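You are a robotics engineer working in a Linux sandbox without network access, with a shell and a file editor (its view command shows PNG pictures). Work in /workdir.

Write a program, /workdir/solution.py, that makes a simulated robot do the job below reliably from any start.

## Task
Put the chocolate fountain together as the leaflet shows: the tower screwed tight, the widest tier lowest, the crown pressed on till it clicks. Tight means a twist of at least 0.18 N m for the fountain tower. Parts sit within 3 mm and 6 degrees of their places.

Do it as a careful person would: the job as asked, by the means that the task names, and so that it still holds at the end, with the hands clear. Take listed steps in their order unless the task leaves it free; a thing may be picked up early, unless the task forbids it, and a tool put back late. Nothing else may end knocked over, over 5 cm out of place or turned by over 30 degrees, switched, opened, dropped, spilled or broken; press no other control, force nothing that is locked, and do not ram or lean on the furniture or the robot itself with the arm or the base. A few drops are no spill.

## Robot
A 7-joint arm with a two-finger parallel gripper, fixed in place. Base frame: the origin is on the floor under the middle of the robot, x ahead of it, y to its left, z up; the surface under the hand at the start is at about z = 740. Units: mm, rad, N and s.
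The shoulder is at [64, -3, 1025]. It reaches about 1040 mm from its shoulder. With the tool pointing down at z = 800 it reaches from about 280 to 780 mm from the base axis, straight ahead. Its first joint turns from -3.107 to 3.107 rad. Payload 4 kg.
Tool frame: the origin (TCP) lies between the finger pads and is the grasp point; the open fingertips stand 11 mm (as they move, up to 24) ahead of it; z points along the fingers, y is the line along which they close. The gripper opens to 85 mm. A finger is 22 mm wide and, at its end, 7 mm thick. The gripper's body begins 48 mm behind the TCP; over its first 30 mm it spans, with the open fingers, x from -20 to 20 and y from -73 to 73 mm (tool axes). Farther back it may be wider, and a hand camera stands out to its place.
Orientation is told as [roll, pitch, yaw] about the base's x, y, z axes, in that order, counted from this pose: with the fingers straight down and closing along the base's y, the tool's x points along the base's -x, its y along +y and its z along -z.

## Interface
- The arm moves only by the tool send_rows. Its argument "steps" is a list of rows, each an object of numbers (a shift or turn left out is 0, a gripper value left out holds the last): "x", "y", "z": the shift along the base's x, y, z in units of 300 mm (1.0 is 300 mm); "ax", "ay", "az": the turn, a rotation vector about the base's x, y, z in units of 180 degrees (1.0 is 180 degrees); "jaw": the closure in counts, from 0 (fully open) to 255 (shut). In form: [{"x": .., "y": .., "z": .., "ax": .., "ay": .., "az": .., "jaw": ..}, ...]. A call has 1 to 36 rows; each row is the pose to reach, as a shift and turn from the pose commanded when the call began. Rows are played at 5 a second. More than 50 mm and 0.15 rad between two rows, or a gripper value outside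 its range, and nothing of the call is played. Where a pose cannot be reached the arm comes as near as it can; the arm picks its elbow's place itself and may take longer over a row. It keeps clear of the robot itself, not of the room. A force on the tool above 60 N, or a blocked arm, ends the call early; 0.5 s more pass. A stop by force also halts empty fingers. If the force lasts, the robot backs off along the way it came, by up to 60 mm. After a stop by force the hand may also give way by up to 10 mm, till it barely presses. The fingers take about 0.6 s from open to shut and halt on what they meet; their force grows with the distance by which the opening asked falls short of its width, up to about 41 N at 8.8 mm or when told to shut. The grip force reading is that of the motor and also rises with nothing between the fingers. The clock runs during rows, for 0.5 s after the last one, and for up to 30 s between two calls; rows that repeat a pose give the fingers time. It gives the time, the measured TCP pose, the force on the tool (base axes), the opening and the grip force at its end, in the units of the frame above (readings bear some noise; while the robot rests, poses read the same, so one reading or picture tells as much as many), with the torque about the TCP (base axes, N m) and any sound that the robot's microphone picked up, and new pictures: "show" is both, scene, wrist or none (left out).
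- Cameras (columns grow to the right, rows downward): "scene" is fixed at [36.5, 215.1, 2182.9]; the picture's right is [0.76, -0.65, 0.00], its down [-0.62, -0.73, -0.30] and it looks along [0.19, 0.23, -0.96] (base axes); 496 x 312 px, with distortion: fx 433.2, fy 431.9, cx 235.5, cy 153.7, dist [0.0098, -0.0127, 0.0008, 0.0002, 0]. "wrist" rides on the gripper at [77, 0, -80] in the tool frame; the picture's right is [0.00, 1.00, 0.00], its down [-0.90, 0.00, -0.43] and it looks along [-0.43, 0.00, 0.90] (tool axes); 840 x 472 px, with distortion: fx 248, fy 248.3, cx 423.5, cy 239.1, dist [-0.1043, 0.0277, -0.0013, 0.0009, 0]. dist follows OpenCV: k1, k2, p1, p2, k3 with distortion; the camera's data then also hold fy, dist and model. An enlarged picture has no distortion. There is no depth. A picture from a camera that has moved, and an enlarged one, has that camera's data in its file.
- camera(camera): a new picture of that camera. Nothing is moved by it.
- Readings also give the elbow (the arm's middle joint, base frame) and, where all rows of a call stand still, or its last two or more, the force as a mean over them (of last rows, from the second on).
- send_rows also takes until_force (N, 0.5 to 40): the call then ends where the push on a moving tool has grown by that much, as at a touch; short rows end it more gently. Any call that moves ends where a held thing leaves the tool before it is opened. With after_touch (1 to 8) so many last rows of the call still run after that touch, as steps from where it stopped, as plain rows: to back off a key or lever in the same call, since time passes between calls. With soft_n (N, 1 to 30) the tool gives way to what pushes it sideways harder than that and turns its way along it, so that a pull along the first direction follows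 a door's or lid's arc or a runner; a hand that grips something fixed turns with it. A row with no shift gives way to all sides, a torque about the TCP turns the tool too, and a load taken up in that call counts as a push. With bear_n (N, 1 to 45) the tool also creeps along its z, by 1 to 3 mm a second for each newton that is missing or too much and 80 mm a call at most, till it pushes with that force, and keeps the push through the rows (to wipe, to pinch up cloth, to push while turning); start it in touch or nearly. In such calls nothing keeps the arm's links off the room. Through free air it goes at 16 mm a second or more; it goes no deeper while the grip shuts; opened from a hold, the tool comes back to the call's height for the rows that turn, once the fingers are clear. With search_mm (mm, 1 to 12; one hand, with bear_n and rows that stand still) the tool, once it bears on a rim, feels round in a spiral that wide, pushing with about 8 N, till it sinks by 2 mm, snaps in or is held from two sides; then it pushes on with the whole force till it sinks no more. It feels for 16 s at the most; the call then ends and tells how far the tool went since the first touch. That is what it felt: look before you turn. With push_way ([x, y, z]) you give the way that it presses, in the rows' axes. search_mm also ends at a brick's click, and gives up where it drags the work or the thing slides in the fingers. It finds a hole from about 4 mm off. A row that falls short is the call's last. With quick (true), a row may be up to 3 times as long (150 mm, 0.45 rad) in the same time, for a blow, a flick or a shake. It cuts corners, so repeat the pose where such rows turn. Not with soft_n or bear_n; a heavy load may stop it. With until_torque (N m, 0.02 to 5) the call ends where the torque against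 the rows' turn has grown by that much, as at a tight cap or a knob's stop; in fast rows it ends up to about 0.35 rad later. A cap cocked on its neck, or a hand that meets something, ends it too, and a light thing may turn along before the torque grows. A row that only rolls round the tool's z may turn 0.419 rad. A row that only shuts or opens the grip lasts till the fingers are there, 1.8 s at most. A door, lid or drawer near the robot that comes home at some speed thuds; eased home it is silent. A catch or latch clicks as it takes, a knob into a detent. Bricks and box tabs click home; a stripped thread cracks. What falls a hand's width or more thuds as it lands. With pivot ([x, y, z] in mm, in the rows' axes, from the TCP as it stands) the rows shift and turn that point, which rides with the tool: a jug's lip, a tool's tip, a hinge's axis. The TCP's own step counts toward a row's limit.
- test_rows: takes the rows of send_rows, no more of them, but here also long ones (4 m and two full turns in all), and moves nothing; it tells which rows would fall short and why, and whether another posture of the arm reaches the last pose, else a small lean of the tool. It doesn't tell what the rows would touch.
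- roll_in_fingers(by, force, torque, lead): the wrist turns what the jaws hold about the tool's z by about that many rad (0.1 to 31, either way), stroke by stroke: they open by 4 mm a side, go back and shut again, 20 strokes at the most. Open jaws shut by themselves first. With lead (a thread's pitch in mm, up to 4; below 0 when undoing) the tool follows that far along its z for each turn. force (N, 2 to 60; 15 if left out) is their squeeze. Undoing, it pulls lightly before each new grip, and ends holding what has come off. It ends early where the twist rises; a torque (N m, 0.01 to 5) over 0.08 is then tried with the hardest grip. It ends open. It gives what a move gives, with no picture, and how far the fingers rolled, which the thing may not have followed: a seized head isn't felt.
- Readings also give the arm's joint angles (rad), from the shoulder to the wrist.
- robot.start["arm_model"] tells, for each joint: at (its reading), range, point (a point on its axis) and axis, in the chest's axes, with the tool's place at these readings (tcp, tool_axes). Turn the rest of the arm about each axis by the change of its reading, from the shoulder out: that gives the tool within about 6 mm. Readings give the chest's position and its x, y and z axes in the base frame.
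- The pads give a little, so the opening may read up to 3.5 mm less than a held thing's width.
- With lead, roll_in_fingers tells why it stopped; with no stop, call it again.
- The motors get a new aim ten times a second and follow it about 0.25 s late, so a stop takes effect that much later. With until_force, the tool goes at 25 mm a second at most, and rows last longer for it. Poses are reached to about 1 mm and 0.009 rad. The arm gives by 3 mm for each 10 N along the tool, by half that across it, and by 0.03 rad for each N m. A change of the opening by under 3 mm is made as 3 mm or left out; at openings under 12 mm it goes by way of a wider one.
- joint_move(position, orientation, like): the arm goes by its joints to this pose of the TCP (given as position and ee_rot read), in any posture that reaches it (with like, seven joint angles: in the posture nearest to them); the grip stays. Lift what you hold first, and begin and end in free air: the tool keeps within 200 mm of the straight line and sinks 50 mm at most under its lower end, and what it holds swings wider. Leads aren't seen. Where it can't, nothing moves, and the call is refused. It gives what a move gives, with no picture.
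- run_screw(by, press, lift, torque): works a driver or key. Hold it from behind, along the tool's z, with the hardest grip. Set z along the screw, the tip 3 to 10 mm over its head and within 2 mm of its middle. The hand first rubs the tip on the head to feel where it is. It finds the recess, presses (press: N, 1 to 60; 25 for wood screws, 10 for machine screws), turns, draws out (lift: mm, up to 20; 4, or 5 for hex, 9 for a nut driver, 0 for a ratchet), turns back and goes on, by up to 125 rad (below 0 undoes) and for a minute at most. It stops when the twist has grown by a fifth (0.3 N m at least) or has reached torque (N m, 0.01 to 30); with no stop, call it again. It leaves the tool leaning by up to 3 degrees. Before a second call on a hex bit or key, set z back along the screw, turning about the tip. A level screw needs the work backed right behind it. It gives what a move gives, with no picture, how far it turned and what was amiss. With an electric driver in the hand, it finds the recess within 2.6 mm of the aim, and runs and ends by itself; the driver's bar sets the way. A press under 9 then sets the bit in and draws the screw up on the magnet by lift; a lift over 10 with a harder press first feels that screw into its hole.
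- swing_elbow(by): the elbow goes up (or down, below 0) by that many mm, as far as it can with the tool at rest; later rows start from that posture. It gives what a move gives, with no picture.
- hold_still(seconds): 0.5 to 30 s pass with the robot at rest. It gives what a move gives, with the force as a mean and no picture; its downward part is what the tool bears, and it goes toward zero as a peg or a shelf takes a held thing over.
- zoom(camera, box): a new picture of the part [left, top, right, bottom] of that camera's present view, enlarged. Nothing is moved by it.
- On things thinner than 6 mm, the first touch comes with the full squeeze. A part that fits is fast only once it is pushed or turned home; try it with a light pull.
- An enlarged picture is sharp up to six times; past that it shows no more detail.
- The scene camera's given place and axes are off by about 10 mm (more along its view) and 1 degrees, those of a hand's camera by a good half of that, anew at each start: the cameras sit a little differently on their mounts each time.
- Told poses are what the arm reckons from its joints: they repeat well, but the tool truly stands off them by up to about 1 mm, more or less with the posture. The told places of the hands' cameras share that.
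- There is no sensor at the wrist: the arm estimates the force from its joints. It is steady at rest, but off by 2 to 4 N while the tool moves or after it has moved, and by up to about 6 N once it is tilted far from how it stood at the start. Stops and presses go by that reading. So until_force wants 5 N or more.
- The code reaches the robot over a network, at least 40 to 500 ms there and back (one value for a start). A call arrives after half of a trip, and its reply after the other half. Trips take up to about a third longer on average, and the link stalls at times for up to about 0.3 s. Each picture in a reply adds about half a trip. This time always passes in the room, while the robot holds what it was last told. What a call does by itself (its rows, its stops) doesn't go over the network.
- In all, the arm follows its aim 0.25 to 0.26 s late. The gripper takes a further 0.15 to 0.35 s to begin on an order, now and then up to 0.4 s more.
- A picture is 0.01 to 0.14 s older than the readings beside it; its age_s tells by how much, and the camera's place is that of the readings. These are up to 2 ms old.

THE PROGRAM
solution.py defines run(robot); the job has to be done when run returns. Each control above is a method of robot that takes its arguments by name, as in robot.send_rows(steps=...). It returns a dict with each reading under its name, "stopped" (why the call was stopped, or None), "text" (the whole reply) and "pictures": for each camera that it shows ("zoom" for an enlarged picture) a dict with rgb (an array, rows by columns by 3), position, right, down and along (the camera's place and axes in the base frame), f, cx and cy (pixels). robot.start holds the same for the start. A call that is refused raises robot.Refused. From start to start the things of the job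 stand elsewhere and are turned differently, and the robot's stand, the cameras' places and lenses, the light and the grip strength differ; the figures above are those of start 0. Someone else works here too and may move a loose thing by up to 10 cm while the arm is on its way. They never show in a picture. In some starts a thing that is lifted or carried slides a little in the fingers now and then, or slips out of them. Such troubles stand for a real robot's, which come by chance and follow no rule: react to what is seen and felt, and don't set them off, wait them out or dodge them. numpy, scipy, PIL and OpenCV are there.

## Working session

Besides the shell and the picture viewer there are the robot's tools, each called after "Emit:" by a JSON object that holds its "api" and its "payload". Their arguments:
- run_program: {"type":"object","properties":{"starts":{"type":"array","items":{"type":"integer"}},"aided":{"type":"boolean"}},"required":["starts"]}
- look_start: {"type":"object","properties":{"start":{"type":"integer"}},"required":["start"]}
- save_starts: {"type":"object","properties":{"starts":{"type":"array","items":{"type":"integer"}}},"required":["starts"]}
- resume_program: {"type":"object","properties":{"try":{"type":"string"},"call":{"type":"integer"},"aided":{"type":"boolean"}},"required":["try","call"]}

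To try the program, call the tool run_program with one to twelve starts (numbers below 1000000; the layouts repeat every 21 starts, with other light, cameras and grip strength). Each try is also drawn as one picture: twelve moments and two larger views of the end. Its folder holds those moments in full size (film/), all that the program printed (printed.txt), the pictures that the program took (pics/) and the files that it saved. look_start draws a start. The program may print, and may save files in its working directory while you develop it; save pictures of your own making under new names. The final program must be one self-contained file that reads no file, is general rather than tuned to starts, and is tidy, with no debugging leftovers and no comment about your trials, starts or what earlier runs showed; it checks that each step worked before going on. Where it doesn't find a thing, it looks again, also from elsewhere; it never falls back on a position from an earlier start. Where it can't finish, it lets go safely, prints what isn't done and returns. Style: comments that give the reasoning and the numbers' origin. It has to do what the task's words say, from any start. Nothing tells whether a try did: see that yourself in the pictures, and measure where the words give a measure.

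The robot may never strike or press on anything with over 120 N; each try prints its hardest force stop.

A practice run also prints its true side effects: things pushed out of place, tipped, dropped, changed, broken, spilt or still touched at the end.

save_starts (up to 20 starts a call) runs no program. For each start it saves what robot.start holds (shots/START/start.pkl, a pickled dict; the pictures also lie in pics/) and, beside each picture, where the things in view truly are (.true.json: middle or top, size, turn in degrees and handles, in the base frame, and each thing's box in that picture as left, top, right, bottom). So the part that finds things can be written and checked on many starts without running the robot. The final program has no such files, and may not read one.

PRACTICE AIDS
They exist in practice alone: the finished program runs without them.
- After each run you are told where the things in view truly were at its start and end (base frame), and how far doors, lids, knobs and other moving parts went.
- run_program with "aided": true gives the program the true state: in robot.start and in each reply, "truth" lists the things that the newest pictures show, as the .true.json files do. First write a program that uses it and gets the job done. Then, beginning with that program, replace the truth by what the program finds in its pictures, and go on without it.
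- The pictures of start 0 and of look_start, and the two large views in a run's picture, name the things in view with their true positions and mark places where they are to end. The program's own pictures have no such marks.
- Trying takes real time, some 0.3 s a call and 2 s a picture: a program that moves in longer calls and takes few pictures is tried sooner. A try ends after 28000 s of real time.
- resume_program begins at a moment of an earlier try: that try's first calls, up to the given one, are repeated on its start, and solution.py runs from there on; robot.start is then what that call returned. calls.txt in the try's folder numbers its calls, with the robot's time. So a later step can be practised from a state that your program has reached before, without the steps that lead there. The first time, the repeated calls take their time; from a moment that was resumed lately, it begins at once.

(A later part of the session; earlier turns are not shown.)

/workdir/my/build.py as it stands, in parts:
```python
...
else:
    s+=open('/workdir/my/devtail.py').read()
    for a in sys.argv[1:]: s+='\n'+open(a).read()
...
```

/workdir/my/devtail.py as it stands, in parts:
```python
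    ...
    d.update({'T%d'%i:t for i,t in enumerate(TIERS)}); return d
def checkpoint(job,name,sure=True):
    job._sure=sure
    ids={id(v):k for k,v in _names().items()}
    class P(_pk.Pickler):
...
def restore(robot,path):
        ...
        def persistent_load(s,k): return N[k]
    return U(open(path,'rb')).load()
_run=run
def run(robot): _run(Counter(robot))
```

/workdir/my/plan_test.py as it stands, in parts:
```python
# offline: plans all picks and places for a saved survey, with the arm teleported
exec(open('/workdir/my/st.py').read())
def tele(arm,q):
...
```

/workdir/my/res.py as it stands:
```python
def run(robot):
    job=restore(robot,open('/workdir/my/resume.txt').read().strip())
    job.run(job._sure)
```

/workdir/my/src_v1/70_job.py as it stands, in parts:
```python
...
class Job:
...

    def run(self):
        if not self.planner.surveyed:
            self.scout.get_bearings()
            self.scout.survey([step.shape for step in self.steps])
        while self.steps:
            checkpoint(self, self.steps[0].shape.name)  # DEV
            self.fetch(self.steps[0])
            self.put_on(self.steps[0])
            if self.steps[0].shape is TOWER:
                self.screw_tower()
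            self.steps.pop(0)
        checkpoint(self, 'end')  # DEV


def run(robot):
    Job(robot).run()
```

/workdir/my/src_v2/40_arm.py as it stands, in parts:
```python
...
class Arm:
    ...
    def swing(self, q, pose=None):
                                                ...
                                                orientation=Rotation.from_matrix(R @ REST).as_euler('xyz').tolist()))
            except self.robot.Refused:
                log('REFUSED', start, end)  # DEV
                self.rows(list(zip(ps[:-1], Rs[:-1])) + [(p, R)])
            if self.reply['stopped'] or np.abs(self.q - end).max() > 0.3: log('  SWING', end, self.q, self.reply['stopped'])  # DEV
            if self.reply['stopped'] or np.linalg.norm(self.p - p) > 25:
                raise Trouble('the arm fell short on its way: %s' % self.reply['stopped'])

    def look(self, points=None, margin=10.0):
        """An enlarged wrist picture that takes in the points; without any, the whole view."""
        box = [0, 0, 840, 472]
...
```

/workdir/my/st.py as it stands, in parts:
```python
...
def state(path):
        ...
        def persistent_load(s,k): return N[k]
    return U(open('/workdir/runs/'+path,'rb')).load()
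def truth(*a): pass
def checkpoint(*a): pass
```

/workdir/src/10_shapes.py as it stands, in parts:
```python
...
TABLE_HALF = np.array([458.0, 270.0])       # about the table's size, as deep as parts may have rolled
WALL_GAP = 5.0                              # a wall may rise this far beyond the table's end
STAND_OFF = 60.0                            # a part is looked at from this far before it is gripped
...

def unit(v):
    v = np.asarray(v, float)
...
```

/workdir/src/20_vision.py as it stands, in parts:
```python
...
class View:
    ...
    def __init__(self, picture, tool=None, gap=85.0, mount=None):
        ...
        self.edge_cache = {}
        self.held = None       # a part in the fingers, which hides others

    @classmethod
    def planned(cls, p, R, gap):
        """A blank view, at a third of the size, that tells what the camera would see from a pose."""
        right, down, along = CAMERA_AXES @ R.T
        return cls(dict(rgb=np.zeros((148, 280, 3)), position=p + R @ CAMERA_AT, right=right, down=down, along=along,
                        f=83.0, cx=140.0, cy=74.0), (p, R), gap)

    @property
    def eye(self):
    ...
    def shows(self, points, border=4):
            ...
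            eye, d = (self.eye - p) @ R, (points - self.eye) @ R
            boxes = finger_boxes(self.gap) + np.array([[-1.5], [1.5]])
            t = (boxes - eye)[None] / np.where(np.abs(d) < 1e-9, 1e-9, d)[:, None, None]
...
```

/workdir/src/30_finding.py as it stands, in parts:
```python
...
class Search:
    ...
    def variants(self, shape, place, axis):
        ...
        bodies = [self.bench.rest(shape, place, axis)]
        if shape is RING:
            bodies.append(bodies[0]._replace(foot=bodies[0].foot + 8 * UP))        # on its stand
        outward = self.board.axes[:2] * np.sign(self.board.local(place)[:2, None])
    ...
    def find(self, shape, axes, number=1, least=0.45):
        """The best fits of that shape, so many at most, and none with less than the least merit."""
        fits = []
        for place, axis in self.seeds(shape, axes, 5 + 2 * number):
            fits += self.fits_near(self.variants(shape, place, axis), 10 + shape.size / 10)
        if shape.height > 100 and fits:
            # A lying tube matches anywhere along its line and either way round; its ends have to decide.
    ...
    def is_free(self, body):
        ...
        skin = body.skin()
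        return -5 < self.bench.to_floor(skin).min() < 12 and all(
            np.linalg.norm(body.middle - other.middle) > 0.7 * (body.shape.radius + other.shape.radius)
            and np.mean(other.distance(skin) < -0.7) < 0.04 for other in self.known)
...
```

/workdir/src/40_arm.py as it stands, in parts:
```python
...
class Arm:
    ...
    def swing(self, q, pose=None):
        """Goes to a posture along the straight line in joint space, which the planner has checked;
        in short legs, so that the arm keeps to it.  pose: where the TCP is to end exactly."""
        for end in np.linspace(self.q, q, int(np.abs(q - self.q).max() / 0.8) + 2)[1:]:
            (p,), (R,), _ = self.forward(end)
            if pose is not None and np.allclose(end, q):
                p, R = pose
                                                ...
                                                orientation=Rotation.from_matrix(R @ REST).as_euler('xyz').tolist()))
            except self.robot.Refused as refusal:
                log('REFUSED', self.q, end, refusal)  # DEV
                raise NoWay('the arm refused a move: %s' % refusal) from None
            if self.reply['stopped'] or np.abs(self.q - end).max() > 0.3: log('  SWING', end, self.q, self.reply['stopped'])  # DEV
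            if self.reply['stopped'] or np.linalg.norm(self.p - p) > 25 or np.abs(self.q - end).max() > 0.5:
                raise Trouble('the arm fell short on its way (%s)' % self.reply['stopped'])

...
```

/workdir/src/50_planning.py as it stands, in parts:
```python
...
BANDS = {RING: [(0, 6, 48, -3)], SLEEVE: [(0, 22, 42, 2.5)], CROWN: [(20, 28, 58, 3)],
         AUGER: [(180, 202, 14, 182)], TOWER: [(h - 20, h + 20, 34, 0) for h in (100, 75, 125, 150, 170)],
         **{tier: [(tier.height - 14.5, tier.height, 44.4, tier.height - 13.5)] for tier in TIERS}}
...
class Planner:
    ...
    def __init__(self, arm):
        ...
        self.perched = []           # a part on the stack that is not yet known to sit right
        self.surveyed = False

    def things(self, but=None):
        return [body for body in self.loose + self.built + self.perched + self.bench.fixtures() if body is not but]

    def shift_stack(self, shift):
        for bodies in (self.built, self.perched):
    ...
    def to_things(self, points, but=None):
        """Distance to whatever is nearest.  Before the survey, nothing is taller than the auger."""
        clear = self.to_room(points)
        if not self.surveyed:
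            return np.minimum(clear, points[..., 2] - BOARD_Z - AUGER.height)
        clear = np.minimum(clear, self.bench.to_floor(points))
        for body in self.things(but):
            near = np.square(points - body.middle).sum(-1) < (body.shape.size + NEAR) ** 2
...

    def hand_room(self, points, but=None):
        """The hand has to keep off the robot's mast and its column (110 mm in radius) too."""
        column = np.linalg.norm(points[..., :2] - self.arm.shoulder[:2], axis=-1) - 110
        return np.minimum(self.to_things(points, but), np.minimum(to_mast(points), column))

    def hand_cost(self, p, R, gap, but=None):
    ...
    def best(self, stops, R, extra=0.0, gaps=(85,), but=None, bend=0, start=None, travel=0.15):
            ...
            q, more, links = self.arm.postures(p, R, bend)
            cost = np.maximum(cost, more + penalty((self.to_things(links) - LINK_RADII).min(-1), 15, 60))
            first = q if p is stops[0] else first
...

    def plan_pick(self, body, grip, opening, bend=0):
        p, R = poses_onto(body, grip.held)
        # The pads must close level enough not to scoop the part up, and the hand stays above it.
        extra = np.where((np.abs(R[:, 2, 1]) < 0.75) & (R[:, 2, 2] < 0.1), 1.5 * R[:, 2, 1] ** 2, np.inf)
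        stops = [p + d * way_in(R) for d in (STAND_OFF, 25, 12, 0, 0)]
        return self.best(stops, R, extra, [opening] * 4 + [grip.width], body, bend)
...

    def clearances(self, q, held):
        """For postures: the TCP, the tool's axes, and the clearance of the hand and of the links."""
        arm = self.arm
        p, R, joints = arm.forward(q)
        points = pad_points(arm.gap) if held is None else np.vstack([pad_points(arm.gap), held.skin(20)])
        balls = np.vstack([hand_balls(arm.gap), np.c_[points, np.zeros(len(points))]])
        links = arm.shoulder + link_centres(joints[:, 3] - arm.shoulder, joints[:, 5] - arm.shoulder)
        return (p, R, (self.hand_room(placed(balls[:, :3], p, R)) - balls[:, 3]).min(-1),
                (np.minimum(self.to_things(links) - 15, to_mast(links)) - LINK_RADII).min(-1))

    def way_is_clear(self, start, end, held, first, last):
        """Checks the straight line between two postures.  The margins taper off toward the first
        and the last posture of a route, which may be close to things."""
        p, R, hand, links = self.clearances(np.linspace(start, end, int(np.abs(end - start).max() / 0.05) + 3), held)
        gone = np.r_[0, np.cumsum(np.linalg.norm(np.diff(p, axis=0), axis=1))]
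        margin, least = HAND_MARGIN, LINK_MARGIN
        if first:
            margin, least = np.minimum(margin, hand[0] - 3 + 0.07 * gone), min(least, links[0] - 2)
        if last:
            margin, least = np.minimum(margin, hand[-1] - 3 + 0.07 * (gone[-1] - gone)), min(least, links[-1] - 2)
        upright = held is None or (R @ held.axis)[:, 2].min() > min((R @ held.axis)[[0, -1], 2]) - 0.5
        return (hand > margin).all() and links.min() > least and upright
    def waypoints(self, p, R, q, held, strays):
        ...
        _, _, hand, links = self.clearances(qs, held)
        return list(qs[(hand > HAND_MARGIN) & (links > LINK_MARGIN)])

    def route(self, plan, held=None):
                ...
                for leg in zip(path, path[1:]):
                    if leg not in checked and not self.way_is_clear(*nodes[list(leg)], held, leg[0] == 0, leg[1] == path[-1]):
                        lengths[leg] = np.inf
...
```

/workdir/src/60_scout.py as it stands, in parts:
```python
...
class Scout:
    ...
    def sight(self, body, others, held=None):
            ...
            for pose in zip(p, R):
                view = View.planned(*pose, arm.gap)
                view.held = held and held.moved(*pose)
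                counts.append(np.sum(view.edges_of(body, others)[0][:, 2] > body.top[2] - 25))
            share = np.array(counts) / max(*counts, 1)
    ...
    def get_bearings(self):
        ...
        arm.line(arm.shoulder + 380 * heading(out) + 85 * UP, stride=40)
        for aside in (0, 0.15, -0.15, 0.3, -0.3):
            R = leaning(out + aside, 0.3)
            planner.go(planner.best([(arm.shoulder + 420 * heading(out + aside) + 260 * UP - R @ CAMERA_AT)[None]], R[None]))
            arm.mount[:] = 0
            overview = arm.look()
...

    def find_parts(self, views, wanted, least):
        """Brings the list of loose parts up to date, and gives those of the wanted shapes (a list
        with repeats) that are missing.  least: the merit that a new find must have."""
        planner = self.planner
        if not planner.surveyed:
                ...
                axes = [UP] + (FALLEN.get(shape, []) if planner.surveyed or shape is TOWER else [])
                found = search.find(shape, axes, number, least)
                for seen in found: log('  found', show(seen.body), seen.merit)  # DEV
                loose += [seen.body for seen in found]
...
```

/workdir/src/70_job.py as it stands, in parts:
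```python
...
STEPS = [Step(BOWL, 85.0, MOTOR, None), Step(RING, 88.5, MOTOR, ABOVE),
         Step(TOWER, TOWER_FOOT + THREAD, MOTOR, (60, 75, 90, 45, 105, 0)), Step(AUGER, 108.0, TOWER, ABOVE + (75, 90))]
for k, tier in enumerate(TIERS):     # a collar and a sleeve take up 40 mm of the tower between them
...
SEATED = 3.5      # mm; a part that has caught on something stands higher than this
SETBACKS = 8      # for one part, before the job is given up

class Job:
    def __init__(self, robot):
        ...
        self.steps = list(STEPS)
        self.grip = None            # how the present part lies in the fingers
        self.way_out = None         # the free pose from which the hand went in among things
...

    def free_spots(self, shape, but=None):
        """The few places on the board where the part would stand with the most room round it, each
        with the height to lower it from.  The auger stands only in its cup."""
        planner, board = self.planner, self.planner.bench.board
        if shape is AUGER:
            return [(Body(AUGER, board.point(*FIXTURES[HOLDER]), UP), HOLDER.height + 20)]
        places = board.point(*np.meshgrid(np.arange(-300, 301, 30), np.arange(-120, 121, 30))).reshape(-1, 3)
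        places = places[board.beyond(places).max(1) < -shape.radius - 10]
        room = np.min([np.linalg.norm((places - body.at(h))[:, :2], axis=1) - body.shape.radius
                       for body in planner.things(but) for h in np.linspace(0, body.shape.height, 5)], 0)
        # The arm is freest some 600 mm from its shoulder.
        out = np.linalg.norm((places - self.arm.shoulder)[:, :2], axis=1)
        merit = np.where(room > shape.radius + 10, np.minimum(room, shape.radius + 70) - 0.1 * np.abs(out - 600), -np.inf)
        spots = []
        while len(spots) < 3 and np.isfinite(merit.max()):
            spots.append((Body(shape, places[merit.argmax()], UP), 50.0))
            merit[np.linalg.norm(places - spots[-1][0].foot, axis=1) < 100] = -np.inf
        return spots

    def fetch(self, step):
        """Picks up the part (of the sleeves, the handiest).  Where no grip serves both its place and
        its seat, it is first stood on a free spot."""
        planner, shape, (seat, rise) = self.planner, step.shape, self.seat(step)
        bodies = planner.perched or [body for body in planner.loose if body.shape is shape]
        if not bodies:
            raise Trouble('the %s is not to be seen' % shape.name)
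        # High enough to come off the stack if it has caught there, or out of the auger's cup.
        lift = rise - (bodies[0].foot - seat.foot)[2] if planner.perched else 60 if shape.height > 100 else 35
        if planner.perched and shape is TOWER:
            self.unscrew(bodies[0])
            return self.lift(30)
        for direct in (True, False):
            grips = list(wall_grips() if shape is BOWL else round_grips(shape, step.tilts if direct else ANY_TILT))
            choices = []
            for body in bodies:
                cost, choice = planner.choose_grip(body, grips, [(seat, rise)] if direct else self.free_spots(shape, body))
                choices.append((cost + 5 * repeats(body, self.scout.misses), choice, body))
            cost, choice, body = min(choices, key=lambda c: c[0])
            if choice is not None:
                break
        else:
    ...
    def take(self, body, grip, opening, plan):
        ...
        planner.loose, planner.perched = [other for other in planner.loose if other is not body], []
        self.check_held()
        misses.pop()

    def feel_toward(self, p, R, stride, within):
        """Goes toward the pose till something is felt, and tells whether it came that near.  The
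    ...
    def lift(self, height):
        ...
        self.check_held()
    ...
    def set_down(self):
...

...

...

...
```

```bash
cd /workdir && cp -r src my/src_v3 && cat my/ed.py && cat > my/e1.py <<'EOF'
exec(open('/workdir/my/ed.py').read())
edit('src/10_shapes.py',
("WALL_GAP = 5.0                              # a wall may rise this far beyond the table's end",
 "WALL_GAP = 15.0                             # a wall may rise beyond the table's end; felt at 18 mm"))
edit('src/20_vision.py',
("""        self.held = None       # a part in the fingers, which hides others

    @classmethod
    def planned(cls, p, R, gap):
        \"\"\"A blank view, at a third of the size, that tells what the camera would see from a pose.\"\"\"
        right, down, along = CAMERA_AXES @ R.T
        return cls(dict(rgb=np.zeros((148, 280, 3)), position=p + R @ CAMERA_AT, right=right, down=down, along=along,
                        f=83.0, cx=140.0, cy=74.0), (p, R), gap)
""","""        self.held = None       # a part in the fingers, which hides others
        self.berth = 1.5       # mm round the fingers that count as hidden too

    @classmethod
    def planned(cls, p, R, gap, mount=None):
        \"\"\"A blank view, at a third of the size, that tells what the camera would see from a pose.\"\"\"
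        right, down, along = CAMERA_AXES @ R.T
        return cls(dict(rgb=np.zeros((148, 280, 3)), position=p + R @ CAMERA_AT, right=right, down=down, along=along,
                        f=83.0, cx=140.0, cy=74.0), (p, R), gap, mount)
"""),
("finger_boxes(self.gap) + np.array([[-1.5], [1.5]])","finger_boxes(self.gap) + np.array([[-self.berth], [self.berth]])"))
edit('src/30_finding.py',
("""        if shape is RING:
            bodies.append(""","""        if shape.height > 100:
            return bodies
        if shape is RING:
            bodies.append("""),
("""            fits += self.fits_near(self.variants(shape, place, axis), 10 + shape.size / 10)
""","""            # A small part's patch of colour doesn't tell which way up it is.
            for way in [axis] if shape.height > 100 else {round(a[2], 2): a for a in axes}.values():
                fits += self.fits_near(self.variants(shape, place, way), 10 + shape.size / 10)
"""),
("""        return -5 < self.bench.to_floor(skin).min() < 12 and all(
""","""        on_table = self.bench.table.beyond(body.middle)[0] < 5 and self.bench.to_leaflet(body.middle) > 0
        return on_table and -5 < self.bench.to_floor(skin).min() < 12 and all(
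"""))
edit('src/40_arm.py',
("""        in short legs, so that the arm keeps to it.  pose: where the TCP is to end exactly.\"\"\"
        for end in np.linspace(self.q, q, int(np.abs(q - self.q).max() / 0.8) + 2)[1:]:
            (p,), (R,), _ = self.forward(end)
""","""        in short legs, so that the arm keeps to it.  pose: where the TCP is to end exactly.\"\"\"
        for end in np.linspace(self.q, q, int(np.abs(q - self.q).max() / 0.8) + 2)[1:]:
            (p,), (R,), (joints,) = self.forward(end)
"""),
("""            except self.robot.Refused as refusal:
                log('REFUSED', self.q, end, refusal)  # DEV
                raise NoWay('the arm refused a move: %s' % refusal) from None
            if self.reply['stopped'] or np.abs(self.q - end).max() > 0.3: log('  SWING', end, self.q, self.reply['stopped'])  # DEV
            if self.reply['stopped'] or np.linalg.norm(self.p - p) > 25 or np.abs(self.q - end).max() > 0.5:
""","""            except self.robot.Refused:
                log('REFUSED', self.q, end)  # DEV
                # Close to its mast the arm refuses joint moves, but rows take the hand the same way.
                self.rows([*zip(*self.forward(np.linspace(self.q, end, 31)[1:])[:2]), (p, R)])
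            # With the upper arm upright, the first and third joints stand in for each other; so places are compared.
            astray = np.linalg.norm(self.forward(self.q)[2][0] - joints, axis=1).max() > 100 or abs(self.q[6] - end[6]) > 1.5
            if self.reply['stopped'] or astray: log('  SWING', end, self.q, self.reply['stopped'])  # DEV
            if self.reply['stopped'] or np.linalg.norm(self.p - p) > 25 or astray:
"""))
edit('src/50_planning.py',
("""TOWER: [(h - 20, h + 20, 34, 0) for h in (100, 75, 125, 150, 170)],""",
 """TOWER: [(h - 20, h + 20, 34, 0) for h in (100, 75, 125, 150, 60, 170)] + [(5, 38, 44, 0)],"""),
("""        self.surveyed = False

""","""        self.surveyed = False
        self.bumps = []             # grip poses on the way to which the hand met something

"""),
("""    def shift_stack(self, shift):""","""    def replace(self, body, *news):
        for bodies in (self.loose, self.perched):
            bodies[:] = [new for old in bodies for new in (news if old is body else [old])]

    def shift_stack(self, shift):"""),
("""        \"\"\"Distance to whatever is nearest.  Before the survey, nothing is taller than the auger.\"\"\"
        clear = self.to_room(points)
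        if not self.surveyed:
            return np.minimum(clear, points[..., 2] - BOARD_Z - AUGER.height)
        clear = np.minimum(clear, self.bench.to_floor(points))
""","""        \"\"\"Distance to the table and what is on it.  Before the survey, nothing is taller than the auger.\"\"\"
        if not self.surveyed:
            return points[..., 2] - BOARD_Z - AUGER.height
        clear = self.bench.to_floor(points)
"""),
("""    def hand_room(self, points, but=None):
        \"\"\"The hand has to keep off the robot's mast and its column (110 mm in radius) too.\"\"\"
        column = np.linalg.norm(points[..., :2] - self.arm.shoulder[:2], axis=-1) - 110
        return np.minimum(self.to_things(points, but), np.minimum(to_mast(points), column))
""","""    def hand_gaps(self, points, but=None):
        \"\"\"Distances to the things, the room, and the robot's own mast and column (110 mm in radius).\"\"\"
        column = np.linalg.norm(points[..., :2] - self.arm.shoulder[:2], axis=-1) - 110
        return np.stack([self.to_things(points, but), self.to_room(points), np.minimum(to_mast(points), column)])

    def hand_room(self, points, but=None):
        return self.hand_gaps(points, but).min(0)

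    def link_room(self, links):
        return (np.minimum(self.to_things(links), self.to_room(links)) - LINK_RADII).min(-1)
"""),
("penalty((self.to_things(links) - LINK_RADII).min(-1), 15, 60))","penalty(self.link_room(links), 15, 60))"),
("""    def plan_pick(self, body, grip, opening, bend=0):
        p, R = poses_onto(body, grip.held)
        # The pads must close level enough not to scoop the part up, and the hand stays above it.
        extra = np.where((np.abs(R[:, 2, 1]) < 0.75) & (R[:, 2, 2] < 0.1), 1.5 * R[:, 2, 1] ** 2, np.inf)
""","""    def plan_pick(self, body, grip, opening, bend=0, poses=None):
        p, R = poses or poses_onto(body, grip.held)
        # The pads must close level enough not to scoop the part up, and the hand stays above it.
        extra = np.where((np.abs(R[:, 2, 1]) < 0.75) & (R[:, 2, 2] < 0.1), 1.5 * R[:, 2, 1] ** 2, np.inf)
        for place, axes in self.bumps:
            extra += 4 * ((np.linalg.norm(p - place, axis=1) < 20) & (np.linalg.norm(R - axes, axis=(1, 2)) < 0.5))
"""),
("""        \"\"\"For postures: the TCP, the tool's axes, and the clearance of the hand and of the links.\"\"\"""",
 """        \"\"\"For postures: the TCP, the tool's axes, the gaps of each bit of the hand, and the links' clearance.\"\"\""""),
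("""        return (p, R, (self.hand_room(placed(balls[:, :3], p, R)) - balls[:, 3]).min(-1),
                (np.minimum(self.to_things(links) - 15, to_mast(links)) - LINK_RADII).min(-1))
""","""        return (p, R, self.hand_gaps(placed(balls[:, :3], p, R)) - balls[:, 3],
                np.minimum(self.link_room(links) - 15, (to_mast(links) - LINK_RADII).min(-1)))
"""),
("""        \"\"\"Checks the straight line between two postures.  The margins taper off toward the first
        and the last posture of a route, which may be close to things.\"\"\"""",
"""        \"\"\"Checks the straight line between two postures.  The margins taper off toward the first
        and the last posture of a route, which may be close to things; but only a bit of the hand
        that is nearer than 6 mm there may be so on the way, and only to the same kind of thing.\"\"\""""),
("""        if first:
            margin, least = np.minimum(margin, hand[0] - 3 + 0.07 * gone), min(least, links[0] - 2)
        if last:
            margin, least = np.minimum(margin, hand[-1] - 3 + 0.07 * (gone[-1] - gone)), min(least, links[-1] - 2)
""","""        for i in [0] * first + [-1] * last:
            there = hand[:, [i]]
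            there = np.minimum(np.maximum(there.min(-1, keepdims=True) - 3, 5), there - 1.5)
            margin, least = np.minimum(margin, there + 0.07 * np.abs(gone - gone[i])[:, None]), min(least, links[i] - 2)
"""),
("return list(qs[(hand > HAND_MARGIN) & (links > LINK_MARGIN)])","return list(qs[(hand.min((0, 2)) > HAND_MARGIN) & (links > LINK_MARGIN)])"),
("""self.way_is_clear(*nodes[list(leg)], held, leg[0] == 0, leg[1] == path[-1])""","""self.way_is_clear(*nodes[list(leg)], held, not leg[0], bool(leg[1] == path[-1]))"""))
edit('src/60_scout.py',
("""                view = View.planned(*pose, arm.gap)
                view.held = held and held.moved(*pose)
""","""                view = View.planned(*pose, arm.gap, arm.mount)
                view.held, view.berth = held and held.moved(*pose), 6.0       # no peeping between the fingers
"""),
("""            planner.go(planner.best([(arm.shoulder + 420 * heading(out + aside) + 260 * UP - R @ CAMERA_AT)[None]], R[None]))
""","""            p = arm.shoulder + 420 * heading(out + aside) + 260 * UP - R @ CAMERA_AT
            if not self.go_to_best(p[None], R[None], 0, None, 0.15):
                continue
"""),
("for aside in (0, 0.15, -0.15, 0.3, -0.3):","for aside in (0, -0.15, 0.15, -0.3, 0.3, -0.45):"),
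("""    def find_parts(self, views, wanted, least):
        \"\"\"Brings the list of loose parts up to date, and gives those of the wanted shapes (a list
        with repeats) that are missing.  least: the merit that a new find must have.\"\"\"""",
"""    def find_parts(self, views, wanted, least):
        \"\"\"Brings the list of loose parts up to date, and gives those of the wanted shapes (a list
        with repeats) that are missing.  least: the merit that a new find must have; a part that was
        left on the stack is believed to be elsewhere only if it is seen there beyond doubt.\"\"\""""),
("""                found = search.find(shape, axes, number, least)
""","""                found = search.find(shape, axes, number, 0.62 if [shape] == [b.shape for b in planner.perched] else least)
"""))
EOF
python3 my/e1.py
```

```text
def edit(p,*pairs):
    p='/workdir/src/'+p if '/' not in p else p
    s=open(p).read()
    for a,b in pairs:
        assert s.count(a)==1,(p,a,s.count(a))
        s=s.replace(a,b)
    open(p,'w').write(s)
```

```bash
cd /workdir && cat > my/e2.py <<'EOF'
exec(open('/workdir/my/ed.py').read())
s=open('src/70_job.py').read()
def between(a,b): return s[s.index(a):s.index(b)]
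edit('src/10_shapes.py',
('''def unit(v):''','''class Moved(Trouble):
    """A part is seen a little off its place, and its grip has to be planned anew."""


def unit(v):'''))
edit('src/50_planning.py',
("""    def clearances(self, q, held):
        \"\"\"For postures: the TCP, the tool's axes, the gaps of each bit of the hand, and the links' clearance.\"\"\"
        arm = self.arm
        p, R, joints = arm.forward(q)
        points = pad_points(arm.gap) if held is None else np.vstack([pad_points(arm.gap), held.skin(20)])
        balls = np.vstack([hand_balls(arm.gap), np.c_[points, np.zeros(len(points))]])
""","""    def bit_gaps(self, p, R, held):
        \"\"\"For tool poses: the gaps of each bit of the hand and of what it holds.\"\"\"
        points = np.vstack([pad_points(self.arm.gap)] + ([] if held is None else [held.skin(20)]))
        balls = np.vstack([hand_balls(self.arm.gap), np.c_[points, np.zeros(len(points))]])
        return self.hand_gaps(placed(balls[:, :3], p, R)) - balls[:, 3]

    def plan_lift(self, height, held):
        \"\"\"The shift that lifts the part: straight up, unless it would brush what stands beside or over it.\"\"\"
        shifts = height * np.vstack([UP, UP + 0.5 * heading(np.arange(8) * np.pi / 4)])
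        clear = [self.bit_gaps(self.arm.p + np.outer(np.linspace(0.3, 1, 6), shift), self.arm.R, held).min() for shift in shifts]
        return shifts[np.argmax(np.minimum(clear, 6) + np.r_[3, [0] * 8])]

    def clearances(self, q, held):
        \"\"\"For postures: the TCP, the tool's axes, the gaps of the hand's bits, and the links' clearance.\"\"\"
        arm = self.arm
        p, R, joints = arm.forward(q)
"""),
("""        return (p, R, self.hand_gaps(placed(balls[:, :3], p, R)) - balls[:, 3],
                np.minimum(self.link_room(links) - 15, (to_mast(links) - LINK_RADII).min(-1)))
""","""        return p, R, self.bit_gaps(p, R, held), np.minimum(self.link_room(links) - 15, (to_mast(links) - LINK_RADII).min(-1))
"""))
edit('src/70_job.py',
("Step(AUGER, 108.0, TOWER, ABOVE + (75, 90))]","\n         Step(AUGER, 108.0, TOWER, (0, 15, -15, -30, 75, 90))]      # between these, the camera would look along it"),
("SETBACKS = 8      # for one part, before the job is given up","TRIES = 12        # for one part, before the job is given up"),
("""        self.grip = None            # how""","""        self.sure = False           # whether the planner's picture of the table can be trusted
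        self.grip = None            # how"""),
(between("    def free_spots(","    def feel_toward("),'''    def free_spots(self, shape, but=None):
        """The few places on the board where the part would rest with the most room round it, each with
        the height to lower it from.  The auger stands only in its cup; the tower may also lie."""
        planner, board, spots = self.planner, self.planner.bench.board, []
        if shape is AUGER:
            return [(Body(AUGER, board.point(*FIXTURES[HOLDER]), UP), HOLDER.height + 20)]
        places = board.point(*np.meshgrid(np.arange(-300, 301, 30), np.arange(-120, 121, 30))).reshape(-1, 3)
        out = np.linalg.norm((places - self.arm.shoulder)[:, :2], axis=1)
        for axis in [UP] + [unit(side * board.axes[0] - 0.032 * UP) for side in (1, -1) if shape is TOWER]:
            spine = places + np.linspace(-0.5, 0.5, 5)[:, None, None] * shape.height * axis
            room = np.min([np.linalg.norm((spine - body.at(h))[..., :2], axis=-1) - body.shape.radius
                           for body in planner.things(but) for h in np.linspace(0, body.shape.height, 5)], (0, 1))
            free = np.minimum(room, -board.beyond(spine).max((0, 2))) > shape.radius + 10
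            # The arm is freest some 600 mm from its shoulder.
            merit = np.where(free, np.minimum(room, shape.radius + 70) - 0.1 * np.abs(out - 600), -np.inf)
            for _ in range(3):
                if np.isfinite(merit.max()):
                    spots.append((planner.bench.rest(shape, places[merit.argmax()], axis), 50.0))
                    merit[np.linalg.norm(places - places[merit.argmax()], axis=1) < 100] = -np.inf
        return spots

    def fetch(self, step):
        """Picks up the part with a grip that also serves at its seat.  Where there is none, the part
        is moved to a free spot instead; and if it is hemmed in, one of its neighbours is."""
        planner, shape = self.planner, step.shape
        bodies = planner.perched or [body for body in planner.loose if body.shape is shape]
        if not bodies:
            raise Trouble('the %s is not to be seen' % shape.name)
        if planner.perched and shape is TOWER:
            self.unscrew(bodies[0])
            return self.lift(30)
        if self.pick_up(bodies, step.tilts, [self.seat(step)]):
            return
        gaps = [min(body.distance(other.skin()).min() for body in bodies) for other in planner.loose]
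        neighbours = [[planner.loose[i]] for i in np.argsort(gaps) if gaps[i] < 45 and planner.loose[i].shape is not shape]
        for movers in [bodies] + neighbours:
            if self.pick_up(movers, ANY_TILT):
                return self.set_down()
        self.scout.misses += bodies
        raise Trouble('there is no room to grip the %s' % shape.name)

    def pick_up(self, bodies, tilts, seats=None):
        """Lifts the handiest of the like bodies, with a grip that serves at one of the seats or else
        at a free spot.  Tells whether there was such a grip."""
        planner, shape, choices = self.planner, bodies[0].shape, []
        grips = list(wall_grips() if shape is BOWL else round_grips(shape, tilts))
        for body in bodies:
            cost, choice = planner.choose_grip(body, grips, seats or self.free_spots(shape, body))
            choices.append((cost + 5 * repeats(body, self.scout.misses), choice, body))
        cost, choice, body = min(choices, key=lambda c: c[0])
        if choice is None:
            return False
        log('grip', shape.name, bool(seats), cost, 'tilt', np.degrees(np.arctan2(choice[0].held.axis[0], -choice[0].held.axis[2])), choice[0].held.foot, 'open', choice[1])  # DEV
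        # High enough to come out of the auger's cup, or off the stack if it has caught there.
        height = 60 if shape.height > 100 else 35
        if bodies is planner.perched:
            height = max(planner.built[-1].top[2], *(other.top[2] for other in planner.built)) + 22 - body.foot[2]
        self.take(body, *choice)
        self.lift(max(height, 25))
        return True

    def take(self, body, grip, opening, plan):
        """Looks at the part twice on the way in, and shuts the fingers on it."""
        arm, planner, misses, first = self.arm, self.planner, self.scout.misses, body
        # True parts match by 0.65 and more from so close, false finds by less than 0.5.
        least = 0.5 if repeats(body, misses) else 0.56
        misses.append(body)
        arm.set_gap(opening)
        planner.go(plan)
        views, others = [], planner.things(body)
        for distance in (22, 0):
            views.append(arm.look(body.skin(), 14))
            seen = best_fit(body, views, others, slack=(4, 4, 2), lean=0.05)
            log('  seen', show(seen.body), 'moved', seen.body.middle - body.middle, seen.match, seen.marks, seen.shown)  # DEV
            dbg('take', views[-1:], [seen.body], others)  # DEV
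            if seen.match < least:
                raise Trouble('the %s is no longer where it was' % body.shape.name)
            planner.replace(body, seen.body)
            body = seen.body
            R = turn_onto(first.axis, body.axis) @ plan.R
            p = body.foot - R @ grip.held.foot
            if distance:
                if (np.linalg.norm(p - plan.p + STAND_OFF * way_in(plan.R)) > 3
                        and planner.plan_pick(body, grip, opening, poses=(p[None], R[None])).cost == np.inf):
                    misses.pop()
                    raise Moved('the %s has moved' % body.shape.name)
                self.way_out = arm.p, arm.R
            if not self.feel_toward(p + distance * way_in(R), R, 10 if distance else 3, 3):
                planner.bumps.append((p, R))
                misses.pop()
                raise Trouble('the fingers met something on their way to the %s' % body.shape.name)
        arm.set_gap(0)
        log('  gap', arm.gap, arm.reply['grip_force'], arm.reply['wrist_force'])  # DEV
        self.grip = grip._replace(held=body.seen_from(arm.p, arm.R))
        planner.replace(body)
        self.check_held()
        misses.pop()

'''),
("max(planner.built[-1].top[2], *(other.top[2] for other in planner.built)) + 22","max(other.top[2] for other in planner.built) + 22"),
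("""        self.arm.line(self.arm.p + UP * height, stride=12)
""","""        self.arm.line(self.arm.p + self.planner.plan_lift(height, self.grip.held), stride=12)
        log('  lifted', self.arm.p - self.way_out[0] + STAND_OFF * way_in(self.arm.R))  # DEV
"""),
("""        held = seen.body.seen_from(arm.p, arm.R)
""","""        # What the picture doesn't tell would drift from look to look; so a new place has to match better.
        still = fit(body, [view], built, slack=(0.01,) * 3, lean=1e-4)
        seen = still if still.match > seen.match - 0.02 else seen
        held = seen.body.seen_from(arm.p, arm.R)
"""),
("self.planner.bench.rest(body.shape, body.middle, UP))","self.planner.bench.rest(body.shape, body.middle, spot.axis))"),
("""            self.measure_held()
            off =""","""            self.check_held()
            if step.shape is not AUGER:         # which the tower hides by now
                self.measure_held()
            off ="""),
("""        planner.perched = [seen.body] if seen.match >= least else []
        return bool(planner.perched)
""","""        if seen.match >= least:
            planner.perched = [seen.body]
        return seen.match >= least
"""),
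("""        \"\"\"Ticks off the perched part if it sits as it should; the tower is screwed home first.\"\"\"""",
"""        \"\"\"Ticks off the perched part if it sits as it should, and tells so; the tower is screwed home first.\"\"\""""),
("""            self.steps.pop(0)
""","""            self.steps.pop(0)
        return not planner.perched
"""),
(between("    def advance(","    def back_off("),'''    def advance(self, step):
        if self.grip is None:
            self.fetch(step)
        elif self.grip.held.shape is not step.shape:
            self.set_down()
        if self.grip is None:
            return
        self.put_on(step)
        # It is looked at from where the hand is and, if that leaves doubt, from two sides.
        seat = self.seat(step)[0]
        if not (self.find_on_stack(step, [self.arm.look(seat.skin(), 14)], 0.45) and self.confirm(step)
                or self.find_on_stack(step, self.scout.sight(seat, self.planner.built), 0.6) and self.confirm(step)):
            raise Trouble('the %s is not seen to sit right' % step.shape.name)

'''),
("if np.hypot(*(lost.foot - seat.foot)[:2]) < 30:","if lost.shape is seat.shape and np.hypot(*(lost.foot - seat.foot)[:2]) < 30:"),
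("def take_stock(self, setbacks):","def take_stock(self, tries):"),
("            if setbacks > 1:","            if tries > 2:"),
("""                if step.shape not in missing:
                    planner.perched = []
                elif self.find_on_stack(step, scout.sight(self.seat(step)[0], planner.built), 0.72):
                    missing.remove(step.shape)
                    wanted.remove(step.shape)
""","""                if (step.shape in missing and tries > 1
                        and self.find_on_stack(step, scout.sight(self.seat(step)[0], planner.built), 0.72)):
                    missing.remove(step.shape)
                    wanted.remove(step.shape)
                else:
                    planner.perched = []
"""),
(between("    def run(self, sure","    def finish("),'''    def run(self):
        tries = 0
        while self.steps and tries < TRIES:
            step, left, tries = self.steps[0], len(self.steps), tries + 1
            try:
                if not self.sure:
                    checkpoint(self, step.shape.name)  # DEV
                    self.back_off()
                    self.take_stock(tries)
                    self.sure = True
                if len(self.steps) == left:
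                    checkpoint(self, step.shape.name)  # DEV
                    self.advance(step)
            except (Trouble, self.arm.robot.Refused) as trouble:
                print('Setback: %s.' % trouble)
                truth(self, None)  # DEV
                self.sure = self.sure and isinstance(trouble, Moved)
            tries = tries if len(self.steps) == left else 0
        self.finish()

'''),
("checkpoint(self, 'end', True)","checkpoint(self, 'end')"))
edit('my/devtail.py',("def checkpoint(job,name,sure=True):\n    job._sure=sure\n","def checkpoint(job,name):\n"),
("    return U(open(path,'rb')).load()\n","    job=U(open(path,'rb')).load()\n    if not hasattr(job,'sure'): job.sure=job._sure; job.planner.bumps=[]; job.steps=STEPS[-len(job.steps):]\n    return job\n"))
edit('my/st.py',("    return U(open('/workdir/runs/'+path,'rb')).load()\n","    job=U(open('/workdir/runs/'+path,'rb')).load()\n    if not hasattr(job,'sure'): job.sure=True; job.planner.bumps=[]; job.steps=STEPS[-len(job.steps):]\n    return job\n"))
edit('my/res.py',("job.run(job._sure)","job.run()"))
EOF
python3 my/e2.py && sed -i 's/Step(TOWER, TOWER_FOOT + THREAD, MOTOR, (60, 75, 90, 45, 105, 0)), $/Step(TOWER, TOWER_FOOT + THREAD, MOTOR, (60, 75, 90, 45, 105, 0)),/' src/70_job.py && python3 my/build.py && (python3 my/plan_test.py 028_start8 028_start2 028_start15 & python3 my/plan_test.py 028_start16 028_start18 028_start7; wait)
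```

```text
1890 lines
  strays 40 9
028_start8 21s bowl 1.5 r1/2 2.3, ring 0.8 r2/2 2.2, tower 7.1 r2/3 8.2, auger 1.6 r2/2 2.7, widest 2.9 r3/2 5.4, sleeve 3.8 r2/2 2.6, wide 2.4 r3/2 3.9, sleeve inf VIA 2.5, narrow 1.7 r2/2 3.9, sleeve inf VIA inf, narrowest 1.6 r2/2 6.4, crown 1.1 r2/2 2.9
  strays 40 24
028_start16 21s bowl 1.7 r1/2 2.3, ring 0.7 r2/2 2.3, tower 3.5 r2/2 9.1, auger 2.3 r2/3 4.1, widest 3.0 r2/2 3.9, sleeve 3.2 r3/2 5.5, wide 3.0 r3/2 4.5, sleeve 2.8 r3/2 6.2, narrow 1.6 r3/2 4.7, sleeve inf VIA 1.8, narrowest 1.5 r3/2 3.8, crown 0.5 r3/3 2.6
028_start2 22s bowl 1.3 r1/2 2.4, ring 0.7 r2/2 2.1, tower 7.0 r2/2 9.1, auger 1.7 r2/2 2.8, widest 3.0 r3/3 4.9, sleeve 2.7 r4/3 4.4, wide 2.1 r3/1 5.9, sleeve 2.2 r3/2 2.9, narrow 1.3 r3/2 4.0, sleeve 2.5 r2/2 3.1, narrowest 1.9 r3/2 4.0, crown 0.8 r3/2 3.6
  strays 40 23
028_start18 23s bowl 1.6 r1/2 2.5, ring 0.7 r2/2 2.4, tower 2.6 r2/2 4.8, auger 2.2 r2/3 4.1, widest 3.0 r2/2 3.9, sleeve 3.8 r3/2 3.8, wide 2.4 r3/3 4.8, sleeve 3.6 r4/2 17.6, narrow 1.5 r3/3 3.7, sleeve inf VIA 1.9, narrowest 1.6 r2/2 4.4, crown 0.5 r2/2 1.9
  strays 120 30
028_start15 23s bowl 1.6 r1/2 2.3, ring 0.8 r2/2 2.1, tower 2.3 r2/3 8.7, auger 1.3 r2/2 2.5, widest 2.8 r3/2 4.7, sleeve 2.7 r3/2 3.0, wide 2.5 r3/4 5.0, sleeve 2.8 r2/3 5.3, narrow 2.0 r3/2 5.0, sleeve 2.7 r2/2 2.6, narrowest 1.3 r1/2 4.7, crown 1.3 r2/2 4.3
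  strays 40 40
  strays 40 43
028_start7 27s bowl 1.7 r1/2 2.5, ring 0.6 r2/2 2.3, tower 2.6 r2/3 6.5, auger 2.0 r1/2 5.1, widest 4.7 r2/3 12.0, sleeve 3.4 r3/2 7.5, wide 1.5 r2/4 3.2, sleeve 3.6 r2/2 4.2, narrow 1.7 r4/3 5.0, sleeve inf VIA 1.4, narrowest 1.7 r3/2 4.7, crown 1.2 r2/2 5.7
```

```bash
cd /workdir && cat > my/t18.py <<'EOF'
exec(open('/workdir/my/st.py').read())
job=state('028_start8/state_054.pkl'); pl,arm=job.planner,job.arm
for b in pl.loose: print(show(b),pl.bench.board.local(b.middle)[:2])
pl.loose=[b for b in pl.loose if b.shape in (SLEEVE,CROWN,TIERS[3])]
for b in pl.loose:
  if b.shape is SLEEVE:
    for tilts in (BESIDE,ANY_TILT):
        print(show(b),[round(float(min(pl.plan_pick(b,g,g.width+pl_,0).cost for pl_ in (18,9))),1) for g in round_grips(SLEEVE,tilts)])
EOF
python3 my/t18.py
```

```text
bowl foot [164.  752.5 750.9] tilt 0.6 az -74 [-291.35   65.64]
sealing ring foot [312.4 680.8 759.9] tilt 0.1 az -23 [-136.01  120.38]
crown foot [498.1 526.5 750.6] tilt 0.5 az 12 [104.44 143.39]
widest tier foot [133.8 559.3 752.2] tilt 0.5 az -54 [-175.63  -91.89]
wide tier foot [413.3 241.7 751.6] tilt 1.1 az -90 [ 246.76 -117.92]
narrow tier foot [-47.3 702.4 751.8] tilt 14.3 az 134 [-408.9  -119.31]
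narrowest tier foot [500.  116.2 749.6] tilt 16.4 az -66 [ 400.63 -146.18]
auger foot [570.1 414.9 752.5] tilt 0.2 az -13 [234.52 115.84]
tower foot [660.7 239.9 763.8] tilt 90.2 az 41 [428.25 152.83]
spacer sleeve foot [611.7 470.4 743.8] tilt 20.7 az 48 [224.01 188.23]
spacer sleeve foot [528.6 441.1 748.3] tilt 1.5 az -159 [186.34 104.44]
spacer sleeve foot [576.7 241.6 770.6] tilt 90.2 az -29 [372.38   1.22]
spacer sleeve foot [611.7 470.4 743.8] tilt 20.7 az 48 [3.1, 2.0, inf, 2.3, inf, inf, inf, inf, inf, inf, inf, inf]
spacer sleeve foot [611.7 470.4 743.8] tilt 20.7 az 48 [inf, inf, inf, inf, inf, inf, 0.6, 0.5, 1.4, 0.9, 0.6, 0.5, 0.5, 0.4, 3.1, 2.0, inf, 2.3, 1.2, 0.9, 1.4, 0.9, inf, inf, inf, inf]
spacer sleeve foot [528.6 441.1 748.3] tilt 1.5 az -159 [inf, inf, inf, inf, inf, inf, inf, inf, inf, inf, inf, inf]
spacer sleeve foot [528.6 441.1 748.3] tilt 1.5 az -159 [inf, 1.2, inf, 1.4, inf, 1.2, inf, 1.8, inf, 1.5, inf, 2.5, inf, 2.5, inf, inf, inf, inf, inf, 2.3, inf, 2.4, inf, inf, inf, inf]
spacer sleeve foot [576.7 241.6 770.6] tilt 90.2 az -29 [inf, inf, inf, inf, inf, inf, inf, inf, inf, inf, inf, inf]
spacer sleeve foot [576.7 241.6 770.6] tilt 90.2 az -29 [inf, inf, inf, inf, inf, inf, inf, inf, inf, inf, inf, inf, inf, inf, inf, inf, inf, inf, inf, inf, inf, inf, inf, inf, inf, inf]
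```

```bash
cd /workdir && cat my/bench.py; ls shots | head -30; ls runs/028_start8/pics | grep true | head -3
```

```text
# the finder on all saved surveys of a run: bench.py RUN [starts]
exec(open('/workdir/my/st.py').read())
import re,json
ORDER=[BOWL,RING,CROWN]+TIERS+[AUGER,TOWER,SLEEVE]
def truths(d,s):
    T=[]
    for k in ('scene','wrist'): T+=[(t['name'],np.array(t['centre']),t['tilt']) for t in json.load(open(f'/workdir/shots/{s%21}/pics/000_{k}.true.json'))['things']]
    for l in lines(d):
        m=re.match(r'  TRUTH (.*?) \[(.*?)\] .* tilt (\d+)',l)
        if m: T.append((m[1],np.array(eval(m[2])),int(m[3])))
    return [(SHAPES[n],c,t) for n,c,t in T if n in SHAPES]
def lines(d):
    f='/workdir/runs/%s/log.txt'%d
    return open(f if os.path.exists(f) else f[:-7]+'printed.txt').read().splitlines()
def cases(d):
    """(pkl, following state) of each survey round"""
    out=[];pend=[]
    for l in lines(d):
        m=re.search(r'dbg (\d+) survey',l)
        if m: pend.append(m[1])
        m=re.match(r'== checkpoint (\d+)',l)
        if m: out+=[(p,int(m[1])) for p in pend]; pend=[]
    return out
def setup(d,p,n,cache={}):
    V,B,_=load_dbg('/workdir/runs/%s/dbg/%s_survey.pkl'%(d,p)); job=state('%s/state_%03d.pkl'%(d,n)); pl=job.planner
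    if d not in cache:
        board=find_board(V,pl.bench.table); cache[d]=pl.bench._replace(board=board)
    return V,cache[d],pl.built,[st.shape for st in job.steps]
def report(S,F,wanted,T):
    out=[]
    for sh in ORDER:
        c=[f for f in F if f.body.shape is sh]; nm=sh.name.replace(' tier','').split()[-1]
        out+=[nm+' MISSING']*(wanted.count(sh)-len(c))
        for f in c:
            e=min([np.linalg.norm(f.body.middle-c) for s,c,t in T if s is sh]+[999])
            out.append('%s %.2f'%(nm,S.merit(f))+(' E%.0f'%e if e>5 else '')+(' az%.0f'%np.degrees(np.arctan2(f.body.axis[1],f.body.axis[0])) if sh is TOWER else ''))
    return ', '.join(out)
if __name__=='__main__' and len(sys.argv)>1 and sys.argv[0].endswith('bench.py'):
    for a in sys.argv[2:]:
        s=int(a.split(':')[0]); d='%s_start%d'%(sys.argv[1],s); T=truths(d,s); C=cases(d)
        setup(d,*C[0])
        for p,n in C:
            if ':' in a and p not in a.split(':')[1].split(',') or ':' not in a and p!=C[0][0]: continue
            V,bench,built,wanted=setup(d,p,n); t=time.time()
            S=Search(V,bench,built+bench.fixtures()[:2]); F=[]
            for sh in ORDER:
                if sh in wanted: F+=S.find(sh,LYING+[UP] if sh is TOWER else [UP],wanted.count(sh))
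            print(s,p,len(V),'%.0fs'%(time.time()-t),report(S,F,wanted,T),flush=True)
            sheet([draw(v,S.known) for v in V],2 if len(V)<5 else 3,'my/b_%d_%s.png'%(s,p),1 if len(V)<5 else 0.66)
0
1
10
11
12
13
14
15
16
17
18
19
2
3
4
5
6
7
8
9
```

```bash
cd /workdir && sed -i 's/S.find(sh,LYING+\[UP\] if sh is TOWER else \[UP\],wanted.count(sh))/S.find(sh,[UP]+FALLEN.get(sh,[]),wanted.count(sh))/' my/bench.py && (python3 my/bench.py 028 2 7 8 11 12 15 16 17 18 19 17:078 > my/o1.txt & python3 my/bench.py 025 1 2 3 4 5 6 7 8 9 10 > my/o2.txt; wait); cat my/o1.txt my/o2.txt
```

```text
2 001 4 18s bowl 0.79, ring 0.84, crown 0.71, widest 0.81, wide 0.81, narrow 0.78, narrowest 0.90, auger 0.59 E337, tower 0.81 az-176, sleeve 0.64, sleeve 0.63, sleeve 0.63
7 001 4 20s bowl 0.83, ring 0.73, crown 0.64, widest 0.76, wide 0.76, narrow 0.77, narrowest 0.66, auger 0.69, tower 0.70 az88, sleeve 0.69, sleeve 0.62, sleeve 0.61
8 001 4 21s bowl 0.87, ring 0.74, crown 0.79, widest 0.79, wide 0.76, narrow 0.80, narrowest 0.88, auger 0.77, tower 0.76 az41, sleeve 0.71, sleeve 0.64, sleeve 0.47
11 001 4 19s bowl 0.87, ring 0.78, crown 0.50 E9, widest 0.82, wide 0.66, narrow 0.85, narrowest 0.60, auger 0.74, tower 0.85 az115, sleeve 0.58, sleeve 0.55, sleeve 0.51
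12 001 4 19s bowl 0.89, ring 0.83, crown 0.68, widest 0.81, wide 0.67, narrow 0.77, narrowest 0.75, auger 0.79, tower 0.81 az150, sleeve 0.71, sleeve 0.68, sleeve 0.55
15 001 4 22s bowl 0.84, ring 0.87, crown 0.82, widest 0.84, wide 0.83, narrow 0.81, narrowest 0.82, auger 0.84, tower 0.86 az103, sleeve 0.74, sleeve 0.69, sleeve 0.68
16 001 4 22s bowl 0.84, ring 0.85, crown 0.87, widest 0.87, wide 0.81, narrow 0.84, narrowest 0.75, auger 0.82, tower 0.83 az-177, sleeve 0.75, sleeve 0.70, sleeve 0.67
17 001 4 18s bowl 0.82, ring 0.87, crown 0.89, widest 0.89, wide 0.83, narrow 0.68, narrowest 0.92, auger 0.80, tower 0.77 az-22, sleeve 0.70, sleeve 0.67, sleeve 0.53
18 001 4 18s bowl 0.79, ring 0.79, crown 0.81, widest 0.80, wide 0.80, narrow 0.78, narrowest 0.70, auger 0.76, tower 0.77 az-166, sleeve 0.70, sleeve 0.63, sleeve 0.54
19 001 4 21s bowl 0.84, ring 0.87, crown 0.89, widest 0.88, wide 0.78, narrow 0.82, narrowest 0.86, auger 0.82, tower 0.85 az102, sleeve 0.80, sleeve 0.71, sleeve 0.69
17 078 4 8s crown 0.86, narrow 0.75, narrowest 0.91, sleeve 0.70, sleeve 0.52
1 001 4 19s bowl 0.84, ring 0.77, crown 0.58, widest 0.77, wide 0.81, narrow 0.70, narrowest 0.73, auger 0.78, tower 0.79 az-63, sleeve 0.65, sleeve 0.64, sleeve 0.62
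2 001 4 19s bowl 0.81, ring 0.80, crown 0.70, widest 0.83, wide 0.78, narrow 0.81, narrowest 0.88, auger 0.81, tower 0.79 az-176, sleeve 0.64, sleeve 0.64, sleeve 0.62
3 001 4 19s bowl 0.82, ring 0.75, crown 0.72, widest 0.74, wide 0.74, narrow 0.70, narrowest 0.61, auger 0.77, tower 0.76 az-157, sleeve 0.68, sleeve 0.67, sleeve 0.56
4 001 4 21s bowl 0.85, ring 0.84, crown 0.77, widest 0.84, wide 0.88, narrow 0.65, narrowest 0.86, auger 0.82, tower 0.78 az82, sleeve 0.70, sleeve 0.69, sleeve 0.59
5 001 4 20s bowl 0.84, ring 0.74, crown 0.81, widest 0.75, wide 0.82, narrow 0.74, narrowest 0.73, auger 0.74, tower 0.82 az-7, sleeve 0.69, sleeve 0.57, sleeve 0.50
6 001 4 19s bowl 0.85, ring 0.89, crown 0.83, widest 0.83, wide 0.82, narrow 0.82, narrowest 0.70, auger 0.84 E311, tower 0.73 az-160, sleeve 0.69, sleeve 0.65, sleeve 0.62
7 001 4 19s bowl 0.83, ring 0.74, crown 0.62, widest 0.75, wide 0.73, narrow 0.77, narrowest 0.66, auger 0.70, tower 0.73 az88, sleeve 0.62, sleeve 0.61, sleeve 0.51
8 001 4 18s bowl 0.88, ring 0.73, crown 0.80, widest 0.78, wide 0.76, narrow 0.80, narrowest 0.88, auger 0.77, tower 0.73 az40, sleeve 0.72, sleeve 0.63, sleeve 0.46
9 001 4 18s bowl 0.81, ring 0.84, crown 0.90, widest 0.89, wide 0.83, narrow 0.76, narrowest 0.88, auger 0.73, tower 0.75 az-142, sleeve 0.73, sleeve 0.66, sleeve 0.61
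10 001 4 21s bowl 0.86, ring 0.79, crown 0.70, widest 0.81, wide 0.74, narrow 0.82, narrowest 0.66, auger 0.78, tower 0.76 az-18, sleeve 0.69, sleeve 0.64, sleeve 0.59
```

```bash
cd /workdir && cat > my/e3.py <<'EOF'
exec(open('/workdir/my/ed.py').read())
edit('src/30_finding.py',
("""        fits = []
        for place, axis in self.seeds(shape, axes, 5 + 2 * number):
""","""        fits, seeds = [], list(self.seeds(shape, axes, 5 + 2 * number))
        if shape is AUGER:          # so slender a thing may not stand out by its colour
            seeds.append((self.board.point(*FIXTURES[HOLDER]), UP))
        for place, axis in seeds:
"""))
EOF
python3 my/e3.py; python3 my/bench.py 028 2; python3 my/build.py
```

```text
2 001 4 21s bowl 0.79, ring 0.84, crown 0.71, widest 0.81, wide 0.81, narrow 0.78, narrowest 0.90, auger 0.59 E337, tower 0.81 az-176, sleeve 0.64, sleeve 0.63, sleeve 0.63
1892 lines
```

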